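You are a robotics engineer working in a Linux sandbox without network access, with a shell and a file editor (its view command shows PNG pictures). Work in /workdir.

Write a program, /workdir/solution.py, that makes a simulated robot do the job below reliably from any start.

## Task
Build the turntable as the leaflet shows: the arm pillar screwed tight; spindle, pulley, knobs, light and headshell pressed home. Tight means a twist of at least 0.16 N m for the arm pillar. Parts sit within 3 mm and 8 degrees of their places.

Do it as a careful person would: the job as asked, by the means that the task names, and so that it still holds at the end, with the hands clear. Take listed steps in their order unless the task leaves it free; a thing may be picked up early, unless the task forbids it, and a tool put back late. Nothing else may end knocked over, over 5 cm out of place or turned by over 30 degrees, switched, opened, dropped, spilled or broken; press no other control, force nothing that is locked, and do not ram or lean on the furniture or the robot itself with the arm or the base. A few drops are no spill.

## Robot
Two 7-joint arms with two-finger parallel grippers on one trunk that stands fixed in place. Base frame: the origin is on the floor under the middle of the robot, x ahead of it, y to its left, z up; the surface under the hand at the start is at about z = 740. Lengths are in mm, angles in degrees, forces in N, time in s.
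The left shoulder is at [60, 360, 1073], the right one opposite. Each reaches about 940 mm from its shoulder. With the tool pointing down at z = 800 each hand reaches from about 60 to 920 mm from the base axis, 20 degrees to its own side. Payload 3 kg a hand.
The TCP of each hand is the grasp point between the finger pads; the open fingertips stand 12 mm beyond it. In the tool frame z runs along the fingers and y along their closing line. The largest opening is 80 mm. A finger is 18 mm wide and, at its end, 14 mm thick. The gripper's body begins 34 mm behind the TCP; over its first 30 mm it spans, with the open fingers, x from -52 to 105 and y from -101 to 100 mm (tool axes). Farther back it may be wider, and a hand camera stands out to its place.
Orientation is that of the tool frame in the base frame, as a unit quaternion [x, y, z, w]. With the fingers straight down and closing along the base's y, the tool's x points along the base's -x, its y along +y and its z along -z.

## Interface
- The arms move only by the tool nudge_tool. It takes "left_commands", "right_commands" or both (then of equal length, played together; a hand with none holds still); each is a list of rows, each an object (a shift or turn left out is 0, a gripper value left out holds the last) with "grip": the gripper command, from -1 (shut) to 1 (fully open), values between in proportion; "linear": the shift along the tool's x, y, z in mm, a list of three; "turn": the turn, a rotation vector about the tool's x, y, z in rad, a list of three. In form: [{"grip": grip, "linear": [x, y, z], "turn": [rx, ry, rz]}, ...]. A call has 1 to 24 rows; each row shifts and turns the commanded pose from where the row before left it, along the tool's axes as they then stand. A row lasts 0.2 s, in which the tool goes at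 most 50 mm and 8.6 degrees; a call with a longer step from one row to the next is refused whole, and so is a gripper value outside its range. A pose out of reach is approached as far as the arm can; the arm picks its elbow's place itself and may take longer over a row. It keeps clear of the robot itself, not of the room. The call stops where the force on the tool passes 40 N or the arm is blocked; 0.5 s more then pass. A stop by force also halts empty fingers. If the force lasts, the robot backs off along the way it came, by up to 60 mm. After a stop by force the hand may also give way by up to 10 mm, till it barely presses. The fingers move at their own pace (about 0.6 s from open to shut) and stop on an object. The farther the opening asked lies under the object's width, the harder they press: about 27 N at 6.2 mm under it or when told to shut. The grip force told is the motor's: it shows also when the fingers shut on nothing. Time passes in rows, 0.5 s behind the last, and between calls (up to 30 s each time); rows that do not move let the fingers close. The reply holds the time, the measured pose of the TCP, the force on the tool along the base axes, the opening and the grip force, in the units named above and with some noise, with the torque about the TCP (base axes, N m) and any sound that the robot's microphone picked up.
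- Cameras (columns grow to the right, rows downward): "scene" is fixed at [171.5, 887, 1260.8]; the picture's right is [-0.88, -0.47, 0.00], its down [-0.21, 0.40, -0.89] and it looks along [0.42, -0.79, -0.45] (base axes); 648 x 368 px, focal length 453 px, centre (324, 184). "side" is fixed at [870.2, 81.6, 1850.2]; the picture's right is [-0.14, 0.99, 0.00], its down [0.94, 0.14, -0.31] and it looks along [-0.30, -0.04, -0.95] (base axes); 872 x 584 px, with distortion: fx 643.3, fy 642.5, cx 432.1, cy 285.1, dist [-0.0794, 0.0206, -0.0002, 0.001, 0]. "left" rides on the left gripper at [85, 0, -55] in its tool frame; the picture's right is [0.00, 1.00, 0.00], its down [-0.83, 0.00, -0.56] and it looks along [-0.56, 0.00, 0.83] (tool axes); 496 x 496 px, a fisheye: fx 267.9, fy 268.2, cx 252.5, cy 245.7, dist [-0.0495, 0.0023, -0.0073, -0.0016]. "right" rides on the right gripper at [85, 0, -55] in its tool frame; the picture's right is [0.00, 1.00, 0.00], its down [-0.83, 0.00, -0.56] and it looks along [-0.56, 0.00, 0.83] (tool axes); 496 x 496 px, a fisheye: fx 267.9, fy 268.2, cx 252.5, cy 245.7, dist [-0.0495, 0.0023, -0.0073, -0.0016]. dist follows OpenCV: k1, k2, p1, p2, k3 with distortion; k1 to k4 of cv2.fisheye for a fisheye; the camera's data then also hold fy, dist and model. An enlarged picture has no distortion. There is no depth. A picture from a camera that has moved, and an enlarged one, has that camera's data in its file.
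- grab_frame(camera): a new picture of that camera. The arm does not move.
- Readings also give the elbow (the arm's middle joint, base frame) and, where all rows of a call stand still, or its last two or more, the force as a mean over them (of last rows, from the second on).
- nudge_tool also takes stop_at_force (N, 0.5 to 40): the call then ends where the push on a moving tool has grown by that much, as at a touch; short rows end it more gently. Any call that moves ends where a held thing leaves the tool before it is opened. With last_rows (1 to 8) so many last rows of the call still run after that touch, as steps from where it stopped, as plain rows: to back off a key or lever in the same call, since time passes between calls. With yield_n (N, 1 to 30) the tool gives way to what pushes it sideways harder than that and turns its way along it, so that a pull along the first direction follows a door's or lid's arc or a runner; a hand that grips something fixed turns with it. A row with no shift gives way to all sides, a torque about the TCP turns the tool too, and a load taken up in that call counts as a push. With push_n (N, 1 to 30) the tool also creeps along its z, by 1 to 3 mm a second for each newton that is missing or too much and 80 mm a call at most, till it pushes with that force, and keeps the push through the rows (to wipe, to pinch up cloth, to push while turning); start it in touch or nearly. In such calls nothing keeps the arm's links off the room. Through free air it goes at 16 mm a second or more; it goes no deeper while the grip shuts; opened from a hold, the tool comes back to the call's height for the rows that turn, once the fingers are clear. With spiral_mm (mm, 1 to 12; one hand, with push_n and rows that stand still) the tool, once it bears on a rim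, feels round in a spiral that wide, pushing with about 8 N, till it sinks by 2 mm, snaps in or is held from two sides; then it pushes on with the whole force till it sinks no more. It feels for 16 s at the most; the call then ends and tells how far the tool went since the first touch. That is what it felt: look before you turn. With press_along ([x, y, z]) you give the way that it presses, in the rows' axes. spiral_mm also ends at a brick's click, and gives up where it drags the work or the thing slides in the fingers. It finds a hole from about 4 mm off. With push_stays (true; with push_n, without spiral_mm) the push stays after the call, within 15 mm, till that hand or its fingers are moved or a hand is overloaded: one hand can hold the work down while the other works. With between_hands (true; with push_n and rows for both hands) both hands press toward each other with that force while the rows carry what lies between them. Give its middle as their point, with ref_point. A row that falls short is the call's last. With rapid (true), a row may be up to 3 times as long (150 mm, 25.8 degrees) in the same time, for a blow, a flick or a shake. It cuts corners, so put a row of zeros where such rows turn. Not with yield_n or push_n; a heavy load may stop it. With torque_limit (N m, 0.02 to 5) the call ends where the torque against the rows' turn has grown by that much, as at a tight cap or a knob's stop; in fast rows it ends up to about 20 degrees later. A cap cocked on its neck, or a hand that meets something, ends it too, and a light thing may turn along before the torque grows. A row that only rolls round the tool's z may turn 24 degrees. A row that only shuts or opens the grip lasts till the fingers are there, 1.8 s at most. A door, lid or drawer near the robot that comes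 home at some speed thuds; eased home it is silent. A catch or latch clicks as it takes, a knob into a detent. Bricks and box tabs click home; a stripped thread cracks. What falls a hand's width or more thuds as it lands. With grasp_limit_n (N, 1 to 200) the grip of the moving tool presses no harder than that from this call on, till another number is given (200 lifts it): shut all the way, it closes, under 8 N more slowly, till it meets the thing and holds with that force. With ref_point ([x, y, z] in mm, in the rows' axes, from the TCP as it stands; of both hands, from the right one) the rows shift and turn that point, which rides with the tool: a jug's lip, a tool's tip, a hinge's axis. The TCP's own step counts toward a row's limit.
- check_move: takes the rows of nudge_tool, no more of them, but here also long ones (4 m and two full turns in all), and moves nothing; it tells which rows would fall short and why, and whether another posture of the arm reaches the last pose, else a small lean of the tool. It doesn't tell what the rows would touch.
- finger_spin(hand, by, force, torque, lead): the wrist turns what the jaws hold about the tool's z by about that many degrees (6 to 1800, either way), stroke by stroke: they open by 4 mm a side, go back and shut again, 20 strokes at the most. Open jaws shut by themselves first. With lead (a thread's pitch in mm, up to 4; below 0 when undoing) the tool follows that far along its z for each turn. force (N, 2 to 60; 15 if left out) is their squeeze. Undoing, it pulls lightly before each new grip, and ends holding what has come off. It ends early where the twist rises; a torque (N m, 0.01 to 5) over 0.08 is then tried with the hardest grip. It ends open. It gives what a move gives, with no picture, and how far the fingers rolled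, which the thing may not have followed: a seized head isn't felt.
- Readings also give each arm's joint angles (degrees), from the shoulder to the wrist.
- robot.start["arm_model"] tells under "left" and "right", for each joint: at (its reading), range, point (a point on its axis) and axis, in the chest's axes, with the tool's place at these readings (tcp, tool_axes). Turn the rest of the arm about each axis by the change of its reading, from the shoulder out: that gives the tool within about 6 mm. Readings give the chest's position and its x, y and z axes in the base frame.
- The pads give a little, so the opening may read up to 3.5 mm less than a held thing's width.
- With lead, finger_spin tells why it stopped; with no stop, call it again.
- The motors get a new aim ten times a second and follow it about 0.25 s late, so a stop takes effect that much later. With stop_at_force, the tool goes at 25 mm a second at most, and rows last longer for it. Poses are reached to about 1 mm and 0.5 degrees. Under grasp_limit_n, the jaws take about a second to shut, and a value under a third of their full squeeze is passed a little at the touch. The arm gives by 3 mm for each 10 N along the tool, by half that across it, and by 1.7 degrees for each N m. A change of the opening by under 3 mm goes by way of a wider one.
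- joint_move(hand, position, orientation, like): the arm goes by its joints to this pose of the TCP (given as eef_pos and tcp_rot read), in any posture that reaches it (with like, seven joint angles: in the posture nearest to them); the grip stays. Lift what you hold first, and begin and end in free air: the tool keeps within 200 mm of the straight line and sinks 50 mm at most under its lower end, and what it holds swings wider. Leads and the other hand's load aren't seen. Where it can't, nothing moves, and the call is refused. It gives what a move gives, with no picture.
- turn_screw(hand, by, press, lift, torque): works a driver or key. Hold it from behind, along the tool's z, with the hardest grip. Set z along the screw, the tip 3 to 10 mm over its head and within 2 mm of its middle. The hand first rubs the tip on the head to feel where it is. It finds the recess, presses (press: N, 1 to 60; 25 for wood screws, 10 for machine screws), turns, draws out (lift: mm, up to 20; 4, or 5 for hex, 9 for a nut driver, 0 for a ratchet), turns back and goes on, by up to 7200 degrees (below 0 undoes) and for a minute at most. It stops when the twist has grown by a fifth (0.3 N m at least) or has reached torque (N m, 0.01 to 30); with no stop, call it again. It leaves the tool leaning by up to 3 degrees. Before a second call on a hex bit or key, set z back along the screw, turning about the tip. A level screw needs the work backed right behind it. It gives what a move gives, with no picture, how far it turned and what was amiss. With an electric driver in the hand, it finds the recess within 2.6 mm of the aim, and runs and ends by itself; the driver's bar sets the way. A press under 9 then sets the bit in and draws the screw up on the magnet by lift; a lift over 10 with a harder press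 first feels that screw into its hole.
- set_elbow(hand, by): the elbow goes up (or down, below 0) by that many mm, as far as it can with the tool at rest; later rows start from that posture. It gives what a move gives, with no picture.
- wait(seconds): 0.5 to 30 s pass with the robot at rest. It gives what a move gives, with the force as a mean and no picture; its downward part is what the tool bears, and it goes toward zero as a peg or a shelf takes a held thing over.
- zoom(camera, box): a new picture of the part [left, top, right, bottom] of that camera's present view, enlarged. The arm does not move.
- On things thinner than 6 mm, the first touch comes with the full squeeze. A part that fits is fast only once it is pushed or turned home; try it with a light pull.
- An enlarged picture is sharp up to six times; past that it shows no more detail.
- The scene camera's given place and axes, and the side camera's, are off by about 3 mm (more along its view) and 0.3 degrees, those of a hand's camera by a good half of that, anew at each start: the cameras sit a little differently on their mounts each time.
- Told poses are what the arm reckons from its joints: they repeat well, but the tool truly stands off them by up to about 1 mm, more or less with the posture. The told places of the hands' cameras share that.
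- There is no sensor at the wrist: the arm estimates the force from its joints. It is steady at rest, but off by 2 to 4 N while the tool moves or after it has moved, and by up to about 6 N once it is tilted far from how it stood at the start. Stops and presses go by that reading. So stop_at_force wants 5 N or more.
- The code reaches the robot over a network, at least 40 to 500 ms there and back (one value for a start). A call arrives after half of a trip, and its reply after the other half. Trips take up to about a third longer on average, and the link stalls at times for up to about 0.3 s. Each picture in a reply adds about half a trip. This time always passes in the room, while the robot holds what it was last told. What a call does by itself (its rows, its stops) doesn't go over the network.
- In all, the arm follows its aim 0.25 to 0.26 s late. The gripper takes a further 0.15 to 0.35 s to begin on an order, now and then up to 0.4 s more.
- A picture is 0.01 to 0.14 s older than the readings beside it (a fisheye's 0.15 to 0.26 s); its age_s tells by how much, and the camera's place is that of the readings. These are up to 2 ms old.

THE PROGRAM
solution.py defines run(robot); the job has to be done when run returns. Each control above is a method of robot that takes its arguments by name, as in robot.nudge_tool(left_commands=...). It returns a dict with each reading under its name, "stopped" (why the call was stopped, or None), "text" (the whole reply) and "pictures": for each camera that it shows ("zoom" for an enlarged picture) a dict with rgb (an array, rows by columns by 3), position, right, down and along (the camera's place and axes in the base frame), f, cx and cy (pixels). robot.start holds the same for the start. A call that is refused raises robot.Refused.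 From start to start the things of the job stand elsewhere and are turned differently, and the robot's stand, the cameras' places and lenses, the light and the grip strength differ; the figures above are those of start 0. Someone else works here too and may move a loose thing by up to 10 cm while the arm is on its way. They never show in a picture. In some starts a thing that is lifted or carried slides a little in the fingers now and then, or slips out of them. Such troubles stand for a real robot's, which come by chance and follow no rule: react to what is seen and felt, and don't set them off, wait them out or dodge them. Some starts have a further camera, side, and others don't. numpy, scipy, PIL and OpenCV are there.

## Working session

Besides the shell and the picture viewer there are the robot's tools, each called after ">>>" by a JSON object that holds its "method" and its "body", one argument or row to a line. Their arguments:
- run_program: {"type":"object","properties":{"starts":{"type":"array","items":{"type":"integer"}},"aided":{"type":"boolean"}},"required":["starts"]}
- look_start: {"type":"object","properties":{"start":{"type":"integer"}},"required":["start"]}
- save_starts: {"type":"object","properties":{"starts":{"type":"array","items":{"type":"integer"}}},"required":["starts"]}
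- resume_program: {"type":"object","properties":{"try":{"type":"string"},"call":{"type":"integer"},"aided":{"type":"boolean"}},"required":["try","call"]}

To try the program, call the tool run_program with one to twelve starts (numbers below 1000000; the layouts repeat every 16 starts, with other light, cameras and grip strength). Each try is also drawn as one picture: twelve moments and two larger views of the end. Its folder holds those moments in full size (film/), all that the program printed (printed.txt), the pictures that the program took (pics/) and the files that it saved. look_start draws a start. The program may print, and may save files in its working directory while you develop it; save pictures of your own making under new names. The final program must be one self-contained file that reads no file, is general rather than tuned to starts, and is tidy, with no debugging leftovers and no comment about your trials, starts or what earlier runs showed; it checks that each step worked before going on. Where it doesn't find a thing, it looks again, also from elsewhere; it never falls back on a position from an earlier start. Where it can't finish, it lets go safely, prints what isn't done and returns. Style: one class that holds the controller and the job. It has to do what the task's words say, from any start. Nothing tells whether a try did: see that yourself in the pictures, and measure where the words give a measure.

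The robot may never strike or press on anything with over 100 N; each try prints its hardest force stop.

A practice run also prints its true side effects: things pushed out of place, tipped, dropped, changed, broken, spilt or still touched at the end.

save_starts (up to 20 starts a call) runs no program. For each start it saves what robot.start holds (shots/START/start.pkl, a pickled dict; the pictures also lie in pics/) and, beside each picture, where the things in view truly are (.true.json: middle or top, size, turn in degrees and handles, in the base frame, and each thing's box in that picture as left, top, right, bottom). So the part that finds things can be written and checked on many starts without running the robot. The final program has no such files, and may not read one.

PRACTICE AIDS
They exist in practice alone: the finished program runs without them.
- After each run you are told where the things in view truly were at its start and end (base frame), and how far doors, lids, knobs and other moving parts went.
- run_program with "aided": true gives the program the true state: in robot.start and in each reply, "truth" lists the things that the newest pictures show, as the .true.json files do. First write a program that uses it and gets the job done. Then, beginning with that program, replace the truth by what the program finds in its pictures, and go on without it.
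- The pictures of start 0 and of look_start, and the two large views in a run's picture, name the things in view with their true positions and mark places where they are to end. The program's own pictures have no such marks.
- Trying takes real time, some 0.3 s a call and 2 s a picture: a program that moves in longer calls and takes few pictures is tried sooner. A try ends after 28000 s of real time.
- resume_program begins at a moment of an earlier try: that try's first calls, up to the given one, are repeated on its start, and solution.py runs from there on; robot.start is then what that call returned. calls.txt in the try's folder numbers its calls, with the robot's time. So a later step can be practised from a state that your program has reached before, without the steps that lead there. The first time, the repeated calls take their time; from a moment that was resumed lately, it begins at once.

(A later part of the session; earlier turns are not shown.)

View /workdir/pics/m1.png

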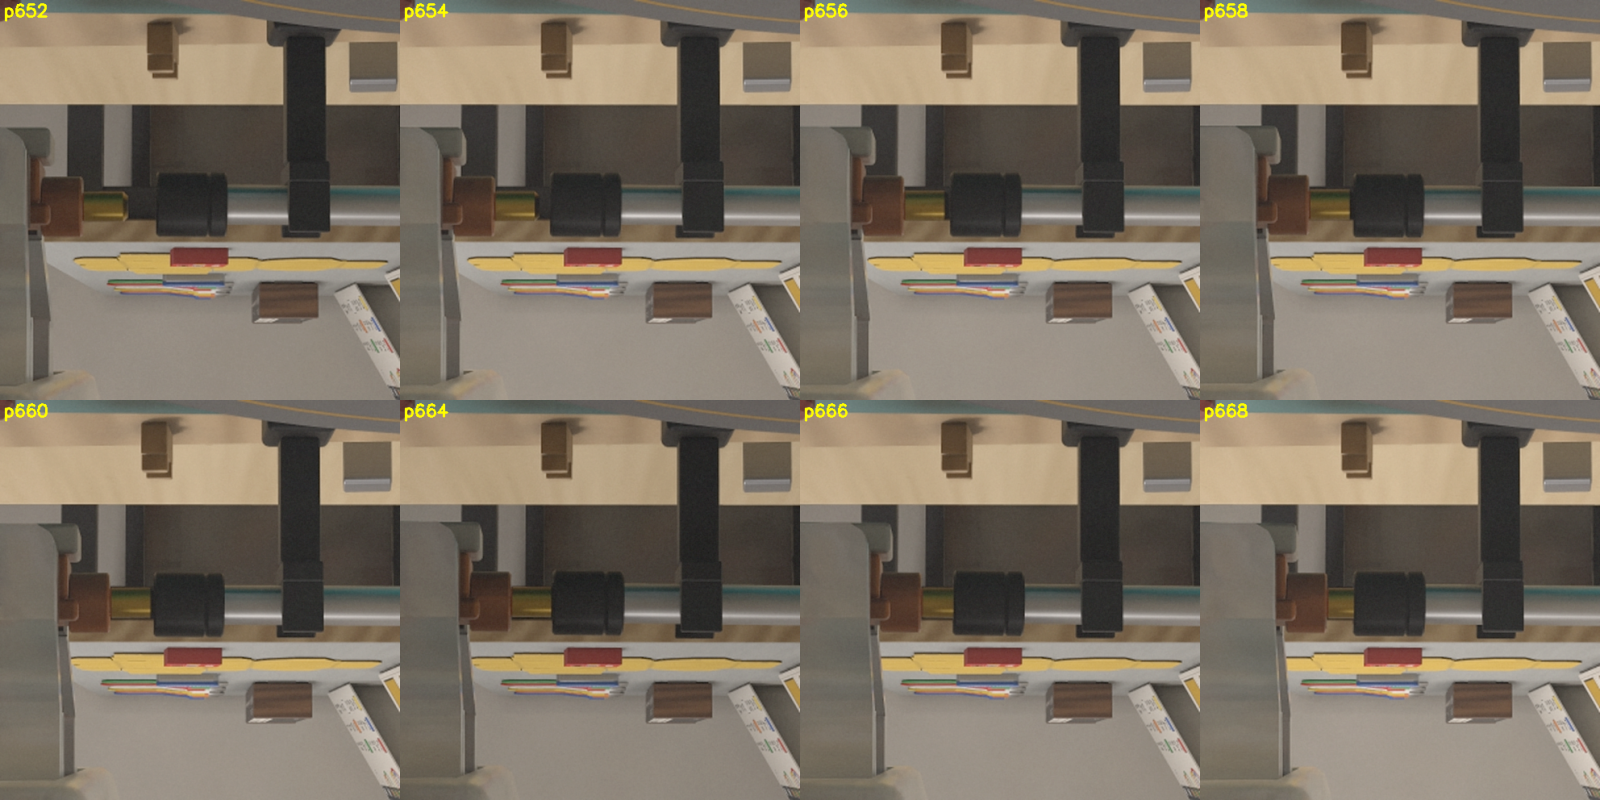

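```bash
cd /workdir && wc -l dev/*.py && cat dev/p0_head.py dev/p1_geom.py dev/p2_vis.py
```

```text
   57 dev/base.py
   46 dev/dbg.py
   36 dev/geo.py
   66 dev/lib.py
   13 dev/mont.py
    9 dev/p0_head.py
  193 dev/p1_geom.py
  141 dev/p2_vis.py
  102 dev/p3_models.py
  127 dev/p4_ctl.py
  193 dev/p5_job.py
   24 dev/plinth_ba.py
   16 dev/t1.py
   29 dev/t2.py
   29 dev/t3.py
   36 dev/t4.py
   52 dev/t5.py
   10 dev/t6.py
   66 dev/t7.py
   17 dev/t8.py
 1262 total
import itertools
import math
from types import SimpleNamespace as Data

import cv2
import numpy as np
from numpy.linalg import inv, norm
from scipy.spatial.transform import Rotation


# ---------------------------------------------------------------- poses and solids

FINGERS_DOWN = np.diag([-1.0, 1.0, -1.0])
UP = np.array([0.0, 0.0, 1.0])
RAY_STEPS = np.r_[0.3:4:0.4, 4:30:1.2, 30:360:2.5]


def pose(position=(0, 0, 0), rotation=None):
    """A 4 x 4 pose from a position and a rotation matrix."""
    result = np.eye(4)
    result[:3, 3] = position
    if rotation is not None:
        result[:3, :3] = rotation
    return result


def turn(axis, degrees):
    """The rotation matrix of a turn about x, y or z."""
    return Rotation.from_euler(axis, degrees, degrees=True).as_matrix()


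def upright(x, y, z, yaw=0.0):
    return pose((x, y, z), turn("z", yaw))


def hand_pose(position, yaw, tilt=0.0, roll=0.0):
    """A hand whose camera looks along `yaw`, fingers down and then swung that way by `tilt`."""
    return pose(position, turn("z", yaw) @ turn("y", -tilt) @ turn("x", roll) @ FINGERS_DOWN)


def hand_angles(tool):
    """The yaw, tilt and roll of hand_pose."""
    return Rotation.from_matrix(tool[:3, :3] @ FINGERS_DOWN).as_euler("ZYX", degrees=True) * (1, -1, 1)


def shifted(where, offset):
    """The pose moved by an offset in the base frame."""
    return pose(where[:3, 3] + offset, where[:3, :3])


def apply(where, points):
    return np.asarray(points, float) @ where[:3, :3].T + where[:3, 3]


def yaw_of(where):
    return math.degrees(math.atan2(where[1, 0], where[0, 0]))


def lean_of(where):
    """The angle between a pose's z axis and the vertical."""
    return math.degrees(math.acos(np.clip(where[2, 2], -1, 1)))


def wrap(degrees):
    return (degrees + 180.0) % 360.0 - 180.0


def unit(vectors):
    return vectors / np.maximum(norm(vectors, axis=-1, keepdims=True), 1e-9)


def lathe(profile, at=(0, 0, 0), axis="z"):
    """A round solid from (radius, height) pairs; its axis runs along z or y through a point."""
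    radius, height = np.array(profile, float).T
    frame = pose(at, turn("x", -90) if axis == "y" else None)
    return Data(kind="lathe", frame=frame, radius=radius, height=height + 1e-6 * np.arange(len(height)))


def ring(radius, at, axis="z"):
    """A circle drawn on a face, such as the mouth of a hole."""
    return lathe([(radius, 0)], at, axis)


def box(xs, ys, zs, rounding=0.0, axis="z"):
    """A block from its three spans; its four edges along z or y may be rounded."""
    low, high = np.array([xs, ys, zs], float).T
    frame = pose((low + high) / 2, turn("x", -90) if axis == "y" else None)
    return Data(kind="box", frame=frame, half=np.abs((high - low) / 2 @ frame[:3, :3]), rounding=rounding)


def inside(solid, points, margin):
    """Which points lie deeper than the margin within a solid."""
    local = (points - solid.frame[:3, 3]) @ solid.frame[:3, :3]
    if solid.kind == "box":
        within = (np.abs(local) < solid.half - margin).all(-1)
        if solid.rounding:
            beyond = np.maximum(np.abs(local[..., :2]) - solid.half[:2] + solid.rounding, 0)
            within &= norm(beyond, axis=-1) < solid.rounding - margin
        return within
    radius = np.minimum(*(np.interp(local[..., 2] + step, solid.height, solid.radius, 0, 0)
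                          for step in (-margin, margin)))
    return np.hypot(local[..., 0], local[..., 1]) < radius - margin


def solid_edges(solid, eye, spacing):
    """Points and tangents along the creases of a solid and its outline as seen from the eye."""
    points, tangents = [np.zeros((0, 3))], [np.zeros((0, 3))]
    eye = apply(inv(solid.frame), eye)

    def line(start, end):
        length = norm(end - start)
        if length > 2:
            count = max(2, int((length - 1.5) / spacing))
            points.append(start + np.outer(np.linspace(0.75, length - 0.75, count) / length, end - start))
            tangents.append(np.tile((end - start) / length, (count, 1)))

    def arc(middle, radius, first, span):
        count = math.ceil(span * max(radius / spacing, 2))
        angle = first + span * (np.arange(count) + 0.5) / count
        points.append(middle + radius * np.c_[np.cos(angle), np.sin(angle), 0 * angle])
        tangents.append(np.c_[-np.sin(angle), np.cos(angle), 0 * angle])

    def grazing(middle, reach):
        x, y = (eye - middle)[:2]
        if abs(reach) >= math.hypot(x, y):
            return []
        angles = math.atan2(y, x) + np.array([-1, 1]) * math.acos(reach / math.hypot(x, y))
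        return np.c_[np.cos(angles), np.sin(angles), (0, 0)]

    if solid.kind == "box":
        radius, up = solid.rounding, solid.half * (0, 0, 1)
        signs = np.array([(1, 1, 0), (-1, 1, 0), (-1, -1, 0), (1, -1, 0), (1, 1, 0)])
        corners = signs * (solid.half - radius)
        for index, (corner, following) in enumerate(zip(corners, corners[1:])):
            for end in (up, -up):
                out = end + radius * (signs[index] + signs[index + 1]) / 2
                line(corner + out, following + out)
                if radius:
                    arc(corner + end, radius, index * np.pi / 2, np.pi / 2)
            for out in grazing(corner, radius) if radius else signs[[index]]:
                if (out * signs[index] >= 0).all():
                    line(corner + radius * out - up, corner + radius * out + up)
    else:
        for radius, height in zip(solid.radius, solid.height):
            arc((0, 0, height), radius, 0, 2 * np.pi)
        for r0, r1, z0, z1 in zip(solid.radius, solid.radius[1:], solid.height, solid.height[1:]):
            if z1 - z0 > 2:
                for out in grazing(0, r0 + (r1 - r0) * (eye[2] - z0) / (z1 - z0)):
                    line(r0 * out + (0, 0, z0), r1 * out + (0, 0, z1))
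    return apply(solid.frame, np.vstack(points)), np.vstack(tangents) @ solid.frame[:3, :3].T


def moved(shape, where):
    """A list of solids carried to a pose."""
    return [Data(**{**vars(solid), "frame": where @ solid.frame}) for solid in shape]


def hidden(points, eye, shape):
    """Which points have a solid between them and the eye."""
    result = np.zeros(len(points), bool)
    ways, lengths = unit(eye - points), norm(eye - points, axis=1)
    for solid in shape:
        if solid.kind == "box":
            middle, radius = solid.frame[:3, 3], norm(solid.half)
        elif len(solid.radius) > 1:
            middle = apply(solid.frame, (0, 0, (solid.height[0] + solid.height[-1]) / 2))
            radius = math.hypot(solid.radius.max(), np.ptp(solid.height) / 2)
        else:
            continue
        nearest = ((middle - points) * ways).sum(1)
        near = np.flatnonzero(~result & (norm(points + ways * nearest[:, None] - middle, axis=1) < radius))
        first = np.maximum(nearest[near] - radius, 0)
        steps = np.minimum(first[:, None] + RAY_STEPS[RAY_STEPS < 2 * radius], lengths[near, None])
        result[near] = inside(solid, points[near, None] + ways[near, None] * steps[..., None], 0.08).any(1)
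    return result


def clearance(blocks, points):
    """The least distance from a cloud of points to some blocks."""
    gaps = [norm(np.maximum(np.abs((points - b.frame[:3, 3]) @ b.frame[:3, :3]) - b.half, 0), axis=1) for b in blocks]
    return np.min(gaps, initial=999.0)


def skin(shape, spacing):
    """A cloud of points over the surfaces of a shape."""
    clouds = []
    for solid in shape:
        if solid.kind == "box":
            grid = np.meshgrid(*(np.linspace(-h, h, 2 + int(2 * h / spacing)) for h in solid.half))
            local = np.stack(grid, -1).reshape(-1, 3)
            local = local[(np.abs(local) > solid.half - 1e-6).any(1)]
        elif len(solid.radius) > 1:
            corners = np.c_[np.r_[0, solid.radius, 0], np.r_[solid.height[0], solid.height, solid.height[-1]]]
            profile = np.vstack([np.linspace(a, b, 2 + int(norm(b - a) / spacing))[1:]
                                 for a, b in zip(corners, corners[1:])])
            local = np.array([(r * math.cos(a), r * math.sin(a), z) for r, z in profile
                              for a in np.linspace(0, 2 * np.pi, 8 + int(6 * r / spacing), endpoint=False)])
        else:
            continue
        clouds.append(apply(solid.frame, local))
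    return np.vstack(clouds)


# ---------------------------------------------------------------- fitting shapes to pictures

def project(view, points):
    """Pixels of base-frame points in an enlarged picture; points behind the camera land far outside."""
    local = (points - view.eye) @ view.axes.T
    depth = np.maximum(local[..., 2:], 1e-3)
    return view.focal * local[..., :2] / depth + view.centre


def in_picture(view, pixels, border=3):
    return ((pixels >= border) & (pixels < np.array(view.rgb.shape[1::-1]) - border)).all(-1)


def sample(image, pixels):
    """Interpolated values of an image at a two-dimensional array of pixels."""
    grid = np.clip(pixels, -9, 9999).astype(np.float32)
    return cv2.remap(image, grid[..., 0], grid[..., 1], cv2.INTER_LINEAR)


def shades(rgb):
    """Log brightness, redness and blueness, which a colour cast or a shadow only shifts."""
    log = np.log(rgb.astype(np.float32) + 10)
    return np.dstack([log.mean(2), log[..., 0] - log[..., 1], log[..., 2] - log[..., 1]])


def edge_tensor(view):
    """The colour structure tensor of a picture, in units of the picture's own grain."""
    if view.tensor is None:
        image = cv2.GaussianBlur(shades(view.rgb) * np.float32([1, 1.2, 1.2]), (0, 0), 1.2)
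        gx, gy = cv2.Sobel(image, -1, 1, 0, scale=0.125), cv2.Sobel(image, -1, 0, 1, scale=0.125)
        tensor = np.dstack([(gx * gx).sum(2), (gx * gy).sum(2), (gy * gy).sum(2)])
        grain = np.sqrt(np.percentile(tensor[..., 0] + tensor[..., 2], 40))
        view.tensor = tensor / np.float32(np.clip(2.5 * grain, 0.006, 0.02)) ** 2
    return view.tensor


def edge_field(view, blur):
    """Edge directions as doubled angles with lengths up to 1, spread over some pixels."""
    xx, xy, yy = np.moveaxis(edge_tensor(view), 2, 0)
    field = np.dstack([xx - yy, 2 * xy]) / (xx + yy + 2)[..., None]
    return cv2.GaussianBlur(field, (0, 0), blur) * np.float32(math.hypot(1, blur / 1.6))


def outline(view, shape, where, spacing, screens=()):
    """The visible edge points of a placed shape and their tangents, in the shape's own frame."""
    back = inv(where)
    eye = apply(back, view.eye)
    points, tangents = (np.vstack(part) for part in zip(*(solid_edges(s, eye, spacing) for s in shape)))
    keep = in_picture(view, project(view, apply(where, points)))
    points, tangents = points[keep], tangents[keep]
    keep = ~hidden(points, eye, shape + moved(view.screens + list(screens), back))
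    return points[keep], tangents[keep]


def edge_normals(view, points, tangents):
    """The pixels of edge points and the edge's unit normal at each."""
    pixels = project(view, points)
    along = unit(project(view, points + 0.1 * tangents) - pixels)
    return pixels, np.stack([-along[..., 1], along[..., 0]], -1)


def search(views, shape, centre, reach, step, yaws=(0,), rises=(0,), spacing=1.5, screens=()):
    """The pose near `centre`, on a grid of shifts and turns, whose outline meets most edges."""
    span = np.arange(-reach, reach + step / 2, step)
    offsets = np.array(list(itertools.product(span, span, rises)))
    fields = [edge_field(v, max(1.0, 0.5 * step * v.focal / norm(v.eye - centre[:3, 3]))) for v in views]
    best_score, best = -1.0, centre
    for yaw in yaws:
        where = pose(centre[:3, 3], turn("z", yaw) @ centre[:3, :3])
        score, count = np.zeros(len(offsets)), 0
        for view, field in zip(views, fields):
            points, tangents = outline(view, shape, where, spacing, screens)
            if len(points):
                points = apply(where, points)
                nx, ny = edge_normals(view, points, tangents @ where[:3, :3].T)[1].T
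                found = sample(field, project(view, points + offsets[:, None]))
                score += found[..., 0] @ (nx * nx - ny * ny) + found[..., 1] @ (2 * nx * ny)
                count += len(points)
        if count and score.max() / count > best_score:
            best_score, best = score.max() / count, shifted(where, offsets[score.argmax()])
    return best


def nearest_edges(view, pixels, normals, window):
    """For each outline point: the offset to the likeliest edge along its normal, and its strength."""
    steps = np.arange(-2.5 * window - 1, 2.5 * window + 1.1, 0.5)
    xx, xy, yy = np.moveaxis(sample(edge_tensor(view), pixels[:, None] + steps[:, None] * normals[:, None]), 2, 0)
    nx, ny = normals[:, :1], normals[:, 1:]
    across = np.maximum(xx * nx * nx + 2 * xy * nx * ny + yy * ny * ny, 0)
    response = np.sqrt(across)
    excess = np.maximum(response - 1.5 * np.sqrt(np.maximum(xx + yy - across, 0)), 0)
    strength = (excess ** 2 / (excess ** 2 + 1))[:, 1:-1]
    before, here, after = response[:, :-2], response[:, 1:-1], response[:, 2:]
    merit = strength * ((here >= before) & (here > after)) * np.exp(-0.5 * (steps[1:-1] / window) ** 2)
    pick = np.arange(len(pixels)), merit.argmax(1)
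    bend = np.minimum(before[pick] - 2 * here[pick] + after[pick], -1e-6)
    offset = steps[1:-1][pick[1]] + np.clip(0.25 * (before[pick] - after[pick]) / bend, -0.25, 0.25)
    return offset, strength[pick] * (merit[pick] > 0)


def refine(views, shape, start, spread, prior=None, axes=None, window=1.0, spacing=1.0, screens=()):
    """Fit a shape to the edges in some pictures; returns its pose and the share of its outline that was met.

    spread holds the expected distance from the prior pose along and about the given axes (mm, degrees).
    Each picture may also be off a little as a whole, as the arm's reckoning is.
    """
    prior = start if prior is None else prior
    axes = np.eye(3) if axes is None else axes
    stiffness = np.r_[1 / np.array(spread[:3]), 1 / np.radians(spread[3:]), np.full(2 * len(views), 1 / 0.15)] ** 2
    where, slack, share = start.copy(), np.zeros((len(views), 2)), 0.0
    for round_ in range(9):
        if round_ % 4 == 0:
            outlines = [outline(view, shape, where, spacing, screens) for view in views]
        away = np.r_[(where[:3, 3] - prior[:3, 3]) @ axes,
                     Rotation.from_matrix(where[:3, :3] @ prior[:3, :3].T).as_rotvec() @ axes, slack.ravel()]
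        matrix, pull, met, count = np.diag(stiffness), -stiffness * away, 0.0, 0
        for index, (view, (points, tangents)) in enumerate(zip(views, outlines)):
            if len(points) < 8:
                continue
            points = apply(where, points)
            pixels, normals = edge_normals(view, points, tangents @ where[:3, :3].T)
            scale = view.focal / ((points - view.eye) @ view.axes[2])
            width = max(1.2, max(0.2, window * 0.65 ** round_) * np.median(scale))
            offset, strength = nearest_edges(view, pixels + slack[index] * scale[:, None], normals, width)
            weight = strength / (1 + (offset / (0.6 * width)) ** 2) ** 2 * 30 / len(points) / 0.1 ** 2
            tilt = (normals * (pixels - view.centre)).sum(1, keepdims=True) / view.focal
            outward = normals @ view.axes[:2] - tilt * view.axes[2]
            rows = np.zeros((len(points), len(stiffness)))
            rows[:, :3], rows[:, 3:6] = outward @ axes, np.cross(points - where[:3, 3], outward) @ axes
            rows[:, 6 + 2 * index:8 + 2 * index] = normals
            matrix += rows.T @ (rows * weight[:, None])
            pull += rows.T @ (weight * offset / scale)
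            met, count = met + (strength * (np.abs(offset) < 1.3 * width)).sum(), count + len(points)
        step = np.linalg.solve(matrix, pull)
        where = pose(where[:3, 3] + axes @ step[:3],
                     Rotation.from_rotvec(axes @ step[3:6]).as_matrix() @ where[:3, :3])
        slack += step[6:].reshape(-1, 2)
        share = met / max(count, 20)
    return where, share
```

```bash
cd /workdir && cat dev/p3_models.py dev/p4_ctl.py
```

```text
# ---------------------------------------------------------------- the kit (mm)

def peg(radius, height, at):
    return lathe([(radius, 0), (radius, height - 1), (radius - 1, height)], (*at, 0))


PLINTH_HEIGHT, HOLDER_HEIGHT = 44.1, 20.0
PLINTH = [box((-140, 140), (-105, 105), (-PLINTH_HEIGHT, 0), 10),
          ring(5.28, (-40, 8, 0)), ring(3.28, (20, -89, 0)), box((94.7, 105.3), (-19.3, -14.7), (0, 0)),
          peg(2, 12, (-83.2, 33.2)), peg(3, 14.7, (-69, 58.3)), peg(3, 12.7, (-120, -79)),
          peg(3, 12.7, (62, -81)), peg(4, 11.8, (100, 58)),
          *(ring(2.6, (x, y, 1.2)) for x, y in ((-128, 93), (128, 93), (128, -93), (-85, -96)))]
HOLDER = [box((-55, 55), (-100, 100), (-HOLDER_HEIGHT, 0), 4), ring(3.7, (-30, -70, 0)), ring(5.75, (-30, 70, 0))]
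LEAFLET = moved([box((-212, 212), (0, 301), (0, 0))], pose((0, 0, 5), turn("x", 60)))
KNOB = [lathe([(9.37, 0), (9.37, 12.9), (9.37, 16.5), (7.87, 18)])]


def part(shape, seat, entry, grasp, width, fit="loose", way=(0, 0, -1), turns=None):
    """One part of the kit.

    seat: its place on the plinth. entry, way: how far and in which direction it slides to get there.
    grasp, width: where the pads hold it and how far apart. fit: loose, press or screw.
    turns: the turns about its upright axis that look alike; None for a round part.
    """
    cloud, way = skin(shape, 3.0), np.array(way, float)
    lead = cloud[cloud @ way > (cloud @ way).max() - 0.1]
    mouth = seat + (lead.min(0) + lead.max(0)) / 2 - entry * way
    return Data(shape=shape, seat=pose(seat), entry=entry, grasp=np.array(grasp, float), width=width,
                fit=fit, way=way, turns=turns, cloud=cloud, mouth=mouth)


PARTS = {
    "motor pulley": part([lathe([(8, 0), (8, 11.6), (8, 13.8), (7, 14.8)])],
                         (-83.2, 33.2, 0), 12, (0, 0, 13.5), 16, "press"),
    "idler wheel": part([lathe([(8, 0), (8, 2), (19.45, 2), (19.45, 10.8), (8, 10.8), (8, 14.8)]),
                         ring(3.25, (0, 0, 14.8))], (-69, 58.3, 0), 14.7, (0, 0, 13.5), 39),
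    "spindle": part([lathe([(4, 0), (5, 1), (5, 16), (11, 16), (11, 28), (4, 28), (4, 70.5), (2.5, 72)])],
                    (-40, 8, -16), 16, (0, 0, 43), 8, "press"),
    "stylus light": part([lathe([(2.2, 0), (3, 0.8), (3, 11), (7, 11), (7, 41.3), (7, 47.4), (7, 49.8), (5.8, 51)])],
                         (20, -89, -11), 11, (0, 0, 34), 14, "press"),
    "pitch knob": part(KNOB, (62, -81, 0), 12.7, (0, 0, 14.5), 18.7, "press"),
    "volume knob": part(KNOB, (-120, -79, 0), 12.7, (0, 0, 14.5), 18.7, "press"),
    "arm rest": part([box((-5, 5), (-2, 2), (0, 12)), box((-9, 9), (-7, 7), (12, 26), 1.2),
                      box((-3.9, 3.9), (-3.9, 3.9), (26, 52.2)), box((-8.4, 8.4), (-4.8, 4.8), (52.2, 56.2)),
                      box((-8.4, -4.5), (-4.8, 4.8), (56.2, 65.3)), box((4.5, 8.4), (-4.8, 4.8), (56.2, 65.3))],
                     (100, -17, -12), 12, (0, 0, 41), 8, turns=(0, 180)),
    "arm pillar": part([lathe([(14.85, 0), (14.85, 15.5), (9, 15.5), (9, 33.7), (4, 33.7), (4, 50.5), (2.5, 52)])],
                       (100, 58, 0), 11.8, (0, 0, 29.5), 18, "screw"),
    "platter": part([lathe([(82.5, 0), (82.5, 22.4), (79.9, 22.4), (79.9, 24.2), (18.5, 24.2), (18.5, 40)]),
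                     ring(71.3, (0, 0, 24.2)), ring(45.6, (0, 0, 24.2)), ring(4.3, (0, 0, 40))],
                    (-40, 8, 3), 53, (0, 0, 37.5), 37),
    "record weight": part([lathe([(22.5, 0), (22.5, 6), (15.7, 6), (15.7, 15.6), (15.7, 20.2), (13.9, 22)])],
                          (-40, 8, 43), 13, (0, 0, 19.5), 31.4),
    "tonearm": part([lathe([(12, 0), (12, 18.7), (12, 23), (9, 26)]),
                     lathe([(6.4, -105), (6.4, -94.2), (6.4, -91), (4, -91), (4, 43), (3, 44)], (0, 0, 14), "y")],
                    (100, 58, 34), 18, (0, 0, 15), 24, turns=(0,)),
    "headshell": part([box((-7.6, 7.6), (-20, 8.8), (0, 5.9), 1), box((-8.1, 8.1), (-19.1, 8), (5.9, 15.1)),
                       box((-8.9, 8.9), (-23.3, 9.8), (15.1, 18.8), 1),
                       lathe([(6, 7), (6, 14.5), (3, 14.5), (3, 22.8), (2.2, 23.6)], (0, 0, 14.9), "y"),
                       ring(2.1, (-5.6, -5.8, 19)), ring(2.1, (5.6, -5.8, 19))],
                      (100, -61.5, 33.1), 9, (0, -5, 15.5), 18, "press", (0, 1, 0), (0,)),
    "counterweight": part([box((-11, 11), (-8.8, 8.8), (0, 22), 3, "y"),
                           ring(4.3, (0, -8.8, 11), "y"), ring(4.3, (0, 8.8, 11), "y")],
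                          (100, 86, 37), 25, (0, 0, 14), 22, "loose", (0, -1, 0), (0, 180)),
}
SHAPES = {"plinth": PLINTH, "holder": HOLDER, "leaflet": LEAFLET, **{n: p.shape for n, p in PARTS.items()}}
CLOUDS = {"plinth": skin(PLINTH, 6), "holder": skin(HOLDER, 6), "leaflet": skin(LEAFLET, 8),
          **{n: p.cloud for n, p in PARTS.items()}}

# ---------------------------------------------------------------- the hand (tool frame, mm)

TABLE = 740.0
SIDES = {"left": 1, "right": -1}
CAMERA_AT = np.array([85.0, 0.0, -55.0])
CAMERA_ALONG = unit(np.array([-85.0, 0.0, 125.0]))
CAMERA_AXES = np.array([(0, 1, 0), np.cross(CAMERA_ALONG, (0, 1, 0)), CAMERA_ALONG])
PALM = box((-24, 32), (-101, 101), (-110, -34))
HOUSING = [PALM, box((-53, -24), (-16, 16), (-110, -44)), box((32, 106), (-17, 17), (-110, -49)),
           box((-62, 62), (-62, 62), (-290, -110))]


def fingers(opening):
    """The blocks that make up both fingers at an opening."""
    return [box(xs, sorted(side * (opening / 2 + np.array(ys))), zs) for side in (-1, 1) for xs, ys, zs in (
        ((-9, 9), (0, 14.5), (-6, 12)), ((-10, 10), (8, 21), (-17, -6)), ((-11, 11), (0, 27), (-34, -26)),
        ((-11, 11), (14, 27), (-26, -17)))]


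def pad_edges(opening):
    """The sharp edges of both pads as the hand's own camera sees them."""
    lines = []
    for side in (-1, 1):
        inner, joint, outer = side * (opening / 2 + np.array([0.5, 8.24, 9.34]))
        across = sorted((inner, outer))
        lines += [box((8.72, 8.72), (outer, outer), (-6, 7.5)), box((-8.72, 8.72), (joint, joint), (-6, -6)),
                  box((-8.72, -8.72), across, (-6, -6)), box((8.72, 8.72), across, (8.89, 8.89))]
    return lines


HOUSING_CORNERS = skin(HOUSING, 999)


# ---------------------------------------------------------------- the robot and the job

class Setback(Exception):
    """A step did not go as planned."""


class TurntableBuilder:
    """Drives both arms and builds the turntable."""

    def __init__(self, robot):
        self.robot = robot
        self.state = dict(robot.start)
        self.heard = []
        self.lens = {hand: robot.start["pictures"][hand] for hand in SIDES}
        self.camera_error = {hand: np.zeros(3) for hand in SIDES}
        chest = pose(robot.start["chest position"], np.transpose(robot.start["chest axes"]))
        self.shoulder = {hand: apply(chest, robot.start["arm_model"][hand]["point"][1]) for hand in SIDES}
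        self.place = {}
        self.fitted = []
        self.held = None

    # ------------------------------------------------------------ readings and motion

    def call(self, control, **arguments):
        reply = getattr(self.robot, control)(**arguments)
        self.state.update(reply)
        if reply.get("heard"):
            self.heard.append(str(reply["heard"]))
        return reply

    def tool(self, hand):
        return pose(self.state[hand + "_eef_pos"], Rotation.from_quat(self.state[hand + "_tcp_rot"]).as_matrix())

    def opening(self, hand):
        return self.state[hand + "_grip_width"]

    def force(self, hand):
        return np.array(self.state[hand + "_ft_force"], float)

    def wrist_turn(self, hand, tool):
        """The last joint's angle for a pose, counted from the middle of its range."""
        x, y, _ = tool[:3, 3] - self.shoulder[hand]
        return wrap(SIDES[hand] * (hand_angles(tool)[0] - math.degrees(math.atan2(y, x))) + 45)

    def stretch(self, hand, tool):
        """The distance from the shoulder to the wrist for a pose."""
        along = tool[:3, 2]
        back = self.shoulder[hand] - tool[:3, 3] + 207 * along
        return norm(back - 88 * unit(back - (back @ along) * along))

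    def coordinates(self, hand, tool):
        """Position and angles of a pose, with the yaw unwrapped to the span that the wrist can sweep."""
        x, y, _ = tool[:3, 3] - self.shoulder[hand]
        yaw = math.degrees(math.atan2(y, x)) + SIDES[hand] * (self.wrist_turn(hand, tool) - 45)
        return np.r_[tool[:3, 3], yaw, hand_angles(tool)[1:]]

    def rows(self, hand, route, pace, swing, eased=True):
        """Rows that lead from the present pose through some poses, at most `pace` mm and `swing` degrees each."""
        rows, last = [], self.tool(hand)
        for goal in route:
            start, end = self.coordinates(hand, last), self.coordinates(hand, goal)
            need = max(norm((end - start)[:3]) / pace, norm((end - start)[3:]) / swing, 1e-3)
            weights = np.r_[0.3, 0.7, np.ones(math.ceil(need) - 1), 0.7, 0.3] if eased and need > 1 \
                else np.ones(math.ceil(need))
            for share in np.cumsum(weights) / weights.sum():
                x, y, z, *angles = start + share * (end - start)
                following = hand_pose((x, y, z), *angles)
                step, last = inv(last) @ following, following
                rows.append({"linear": step[:3, 3].tolist(),
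                             "turn": Rotation.from_matrix(step[:3, :3]).as_rotvec().tolist()})
        return rows

    def nudge(self, hand, rows, **options):
        """Play some rows; returns why they were stopped, or None."""
        for first in range(0, len(rows), 24):
            reply = self.call("nudge_tool", **{hand + "_commands": rows[first:first + 24]}, **options)
            if reply["stopped"]:
                return reply["stopped"]
        return None

    def move(self, hand, *route, pace=45.0, **options):
        """Move through free air."""
        stopped = self.nudge(hand, self.rows(hand, route, pace, min(8.0, pace / 3)), **options)
        if stopped:
            raise Setback(f"the {hand} hand was stopped: {stopped}")

    def settle(self, hand, goal):
        """Take up what the arm fell short of a pose."""
        for _ in range(3):
            error = inv(self.tool(hand)) @ goal
            if norm(error[:3, 3]) < 0.25 and Rotation.from_matrix(error[:3, :3]).magnitude() < 0.006:
                break
            self.move(hand, goal, pace=12)

    def slide(self, hand, offset, pace=5.0, **options):
        """Shift the hand by an offset in the base frame; returns why it was stopped, or None."""
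        return self.nudge(hand, self.rows(hand, [shifted(self.tool(hand), offset)], pace, 8, False), **options)

    def grip(self, hand, opening):
        self.nudge(hand, [{"grip": float(np.clip(opening / 40 - 1, -1, 1))}])

    def can_follow(self, hand, route):
        rows = self.rows(hand, route, 400, 80, False)
        return "every row is in reach" in self.robot.check_move(**{hand + "_commands": rows})["text"]

    # ------------------------------------------------------------ seeing

    def look(self, hand, point, radius):
        """An enlarged picture from a hand's camera of a ball round a point."""
        lens = self.lens[hand]
        local = CAMERA_AXES @ (apply(inv(self.tool(hand)), point) - CAMERA_AT)
        angle = math.atan2(norm(local[:2]), local[2])
        bent = angle * np.polyval([*lens["dist"][::-1], 1], angle ** 2)
        middle = np.array([lens["cx"], lens["cy"]]) + lens["f"] * bent * unit(local[:2])
        half = max(30.0, lens["f"] * math.atan2(radius, norm(local)))
        size = np.array(lens["rgb"].shape[1::-1])
        middle = np.clip(middle, 20, size - 20)
        corners = np.r_[np.maximum(middle - half, 0), np.minimum(middle + half, size)]
        picture = self.call("zoom", camera=hand, box=[int(c) for c in corners])["pictures"]["zoom"]
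        axes = np.array([picture["right"], picture["down"], picture["along"]])
        rotation = Rotation.from_matrix(axes.T @ CAMERA_AXES).as_matrix()
        tool = pose(picture["position"] - rotation @ CAMERA_AT, rotation)
        return Data(rgb=picture["rgb"], eye=apply(tool, CAMERA_AT + self.camera_error[hand]), axes=axes,
                    focal=picture["f"], centre=np.array([picture["cx"], picture["cy"]]), tensor=None, tool=tool,
                    screens=moved(fingers(self.opening(hand)) + [PALM], tool))
```

```bash
cd /workdir && cat dev/p5_job.py
```

```text
    def calibrate(self, hand):
        """Find how the hand's camera truly sits, from where it sees its own pads."""
        self.grip(hand, 40)
        self.nudge(hand, [{}])
        view = self.look(hand, self.tool(hand)[:3, 3], 38)
        view.screens = []
        pads = pad_edges(self.opening(hand))
        seen = search([view], pads, view.tool, 4.5, 0.5, rises=np.arange(-5, 5.1, 0.5))
        seen, share = self.fit("pads", [view], pads, seen, (3, 3, 3, 0.01, 0.01, 0.01), prior=view.tool)
        self.camera_error[hand] = -apply(inv(view.tool), seen[:3, 3])
        return share

    def fit(self, label, views, shape, start, spread, **options):
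        return refine(views, shape, start, spread, **options)

    def solids(self, *left_out):
        """The solids of all known things but some, in the base frame."""
        return [s for name, where in self.place.items() if name not in left_out for s in moved(SHAPES[name], where)]

    def cloud(self, *left_out):
        return np.vstack([apply(where, CLOUDS[name]) for name, where in self.place.items() if name not in left_out])

    def middle(self, name, where=None):
        """The middle of a thing and the radius of a ball round it."""
        low, high = CLOUDS[name].min(0), CLOUDS[name].max(0)
        return apply(self.place[name] if where is None else where, (low + high) / 2), norm(high - low) / 2

    def assembly(self):
        """The plinth with all that is fitted, in the plinth's frame."""
        return PLINTH + [s for name in self.fitted for s in moved(PARTS[name].shape, PARTS[name].seat)]

    def set_plinth(self, where):
        self.place["plinth"] = where
        for name in self.fitted:
            self.place[name] = where @ PARTS[name].seat

    def in_hand(self, hand):
        """The pose of the held part in the base frame."""
        return self.tool(hand) @ self.held.pose

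    # ------------------------------------------------------------ planning

    def pose_cost(self, hand, tool, opening, cloud):
        """How awkward a pose is; infinite where it is out of reach or the hand would touch something."""
        stretch, wrist = self.stretch(hand, tool), self.wrist_turn(hand, tool)
        if not 235 < stretch < 716 or abs(wrist) > 150 or apply(tool, HOUSING_CORNERS)[:, 2].min() < TABLE + 6:
            return math.inf
        local = apply(inv(tool), cloud)
        housing = clearance(HOUSING, local[(np.abs(local[:, :2]) < 130).all(1) & (local[:, 2] < -10)])
        local = local[(np.abs(local[:, :2]) < (30, 90)).all(1) & (local[:, 2] < 10.5)]
        tips = clearance(fingers(opening), local)
        if housing < 4 or tips < 1.5:
            return math.inf
        return ((wrist / 110) ** 4 + 0.3 * ((wrist - 30) / 90) ** 2 + (max(stretch - 670, 280 - stretch, 0) / 25) ** 2
                + (12 / min(housing, 25)) ** 2 + (6 / min(tips, 15)) ** 2)

    def best_turn(self, hand, name, where, grasp, opening, cloud):
        """The cheapest of the look-alike poses of a part for a given grasp, with its cost."""
        turns = PARTS[name].turns or range(0, 360, 15)
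        poses = [where @ upright(0, 0, 0, angle) for angle in turns]
        costs = [self.pose_cost(hand, p @ grasp, opening, cloud) for p in poses]
        return min(costs), poses[int(np.argmin(costs))]

    def plans(self, name, goal):
        """Ways to bring a part to a goal with one grasp, the handiest first."""
        part, cloud, found = PARTS[name], self.cloud(name), []
        for tilt in (0, 10, -10, 20, -20, 30, -30, 40, -40, 50, -50):
            if found and min(p.cost for p in found) < (tilt / 8) ** 2:
                break
            for hand, spin in itertools.product(SIDES, (90, -90) if part.turns == (0,) else (90,)):
                grasp = hand_pose(part.grasp, spin, tilt)
                take_cost, source = self.best_turn(hand, name, self.place[name], grasp, part.width + 16, cloud)
                if take_cost < math.inf:
                    put_cost, target = self.best_turn(hand, name, goal, grasp, part.width + 10, cloud)
                    if put_cost < math.inf:
                        found.append(Data(hand=hand, grasp=grasp, source=source, target=target,
                                          cost=take_cost + put_cost + (tilt / 8) ** 2))
        return sorted(found, key=lambda p: p.cost)

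    def way_over(self, hand, goal):
        """A route that rises, crosses over everything and comes down to a pose."""
        start, load = self.tool(hand), np.zeros((0, 3))
        if self.held:
            load = apply(self.held.pose, CLOUDS[self.held.name])
        drop = max(-(np.vstack([load, HOUSING_CORNERS, (0, 0, 15)]) @ p[2, :3]).min() for p in (start, goal))
        cloud = self.cloud("leaflet")
        line = goal[:2, 3] - start[:2, 3]
        along = np.clip((cloud[:, :2] - start[:2, 3]) @ line / max(line @ line, 1), 0, 1)
        aside = norm(cloud[:, :2] - start[:2, 3] - np.outer(along, line), axis=1)
        width = max(75, norm(load, axis=1).max(initial=0) + 20)
        height = max(cloud[aside < width, 2].max(initial=TABLE) + drop + 18, start[2, 3], goal[2, 3])
        return [shifted(p, UP * (height - p[2, 3])) for p in (start, goal)] + [goal]

    def park(self, hand):
        goal = hand_pose((430, 430 * SIDES[hand], 1020), 0)
        if norm(self.tool(hand)[:3, 3] - goal[:3, 3]) > 20:
            self.move(hand, *self.way_over(hand, goal))

    # ------------------------------------------------------------ measuring

    def measure_part(self, name, views, reach):
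        """Fit a loose part near where it is believed to be."""
        part, where = PARTS[name], self.place[name]
        screens = self.solids(name, "leaflet")
        yaws = np.arange(-4, 5, 2) if part.turns else (0,)
        start = search(views, part.shape, where, reach, max(0.5, reach / 12), yaws, screens=screens)
        spread = (3, 3, 0.15, 0.2, 0.2, 3 if part.turns else 0.01)
        return self.fit(name, views, part.shape, start, spread, screens=screens, spacing=len(part.cloud) ** 0.5 / 25)

    def measure_held(self, hand, spread):
        """Fit the held part in the hand."""
        part, where = PARTS[self.held.name], self.in_hand(hand)
        middle, radius = self.middle(self.held.name, where)
        view = self.look(hand, middle, radius + 4)
        where = view.tool @ self.held.pose
        start = search([view], part.shape, where, 2, 0.5)
        seen, share = self.fit("held " + self.held.name, [view], part.shape, start, spread, prior=where,
                               axes=view.tool[:3, :3], spacing=len(part.cloud) ** 0.5 / 25)
        self.held.pose = inv(view.tool) @ seen
        return share

    def measure_plinth(self, hand, point, reach):
        """Fit the plinth with all that is on it, most closely round one point."""
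        where, tool = self.place["plinth"], self.tool(hand)
        ahead = apply(tool, CAMERA_AT + 140 * CAMERA_ALONG)
        views = [self.look(hand, ahead, 105), self.look(hand, point, 28)]
        screens = moved(PARTS[self.held.name].shape, self.in_hand(hand)) if self.held else []
        screens += self.solids("plinth", "leaflet", *self.fitted)
        shape = self.assembly()
        where = upright(*where[:2, 3], TABLE + PLINTH_HEIGHT, yaw_of(where))
        start = search(views[:1], shape, where, reach, max(0.6, reach / 8), (-1, 0, 1), spacing=4, screens=screens)
        start, share = self.fit("plinth wide", views[:1], shape, start, (3, 3, 0.05, 0.03, 0.03, 0.5), screens=screens,
                                prior=where, spacing=2.0, window=1.5)
        seen, _ = self.fit("plinth near", views[1:], shape, start, (0.6, 0.6, 0.05, 0.01, 0.01, 0.01), screens=screens,
                           spacing=0.6, window=0.8)
        self.set_plinth(seen)
        return share

    def viewpoint(self, hand, above, point):
        """A pose near `above` from which the held part and the fingers hide least of what lies round a point."""
        marks = apply(self.place["plinth"], skin(self.assembly()[1:], 2.5))
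        marks = np.vstack([marks[norm(marks - point, axis=1) < 9], point])
        blinds = fingers(self.opening(hand)) + moved(PARTS[self.held.name].shape, self.held.pose)
        heading, cloud, options = turn("z", hand_angles(above)[0]), self.cloud(), []
        for offset in itertools.product((0, 30, 60, 120), (0, -28, 28), (0, 30)):
            tool = shifted(above, heading @ offset)
            if self.pose_cost(hand, tool, 0, cloud) < math.inf or not any(offset):
                lost = hidden(marks, apply(tool, CAMERA_AT), moved(blinds, tool)).mean()
                options.append((lost + norm(offset) / 300, tool))
        return min(options, key=lambda option: option[0])[1]

    # ------------------------------------------------------------ handling parts

    def pick(self, name, plan):
        part, hand = PARTS[name], plan.hand
        self.place[name] = plan.source
        self.grip(hand, part.width + 16)
        top = part.cloud[:, 2].max() - part.grasp[2] + 12
        views = []
        for rise, reach in ((top + 45, 6), (top + 8, 2)):
            goal = shifted(self.place[name] @ plan.grasp, UP * rise)
            self.move(hand, *([goal] if views else self.way_over(hand, goal)))
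            middle, radius = self.middle(name)
            views.append(self.look(hand, middle, radius + reach + 3))
            self.place[name], share = self.measure_part(name, views, reach)
        goal = self.place[name] @ plan.grasp
        self.settle(hand, shifted(goal, UP * rise))
        self.move(hand, goal, pace=6, stop_at_force=8)
        self.settle(hand, goal)
        self.grip(hand, 0)
        if not -4 < self.opening(hand) - part.width < 2:
            raise Setback(f"the {name} is not in the hand")
        held = inv(self.tool(hand)) @ self.place.pop(name)
        held[1, 3] = 0
        self.held = Data(name=name, pose=held)
        self.measure_held(hand, (1.0, 0.3, 0.1, 0.3, 0.5, 1.5 if part.turns else 0.01))

    def line_up(self, name, plan):
        part, hand = PARTS[name], plan.hand
        seat = inv(self.place["plinth"]) @ plan.target

        def tool_at(back, rise=0.0):
            return shifted(self.place["plinth"] @ shifted(seat, -back * part.way), UP * rise) @ inv(self.held.pose)

        mouth = apply(self.place["plinth"], part.mouth)
        self.move(hand, *self.way_over(hand, self.viewpoint(hand, tool_at(part.entry + 5, 35), mouth)), pace=20)
        self.measure_plinth(hand, mouth, 4)
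        self.measure_held(hand, (0.2, 0.2, 1.0, 0.3, 1.5, 0.5 if part.turns else 0.01))
        self.move(hand, tool_at(part.entry + 5, 35), pace=20)
        self.move(hand, tool_at(part.entry + 5), pace=8, stop_at_force=8)
        self.settle(hand, tool_at(part.entry + 5))
        return tool_at(0)
```

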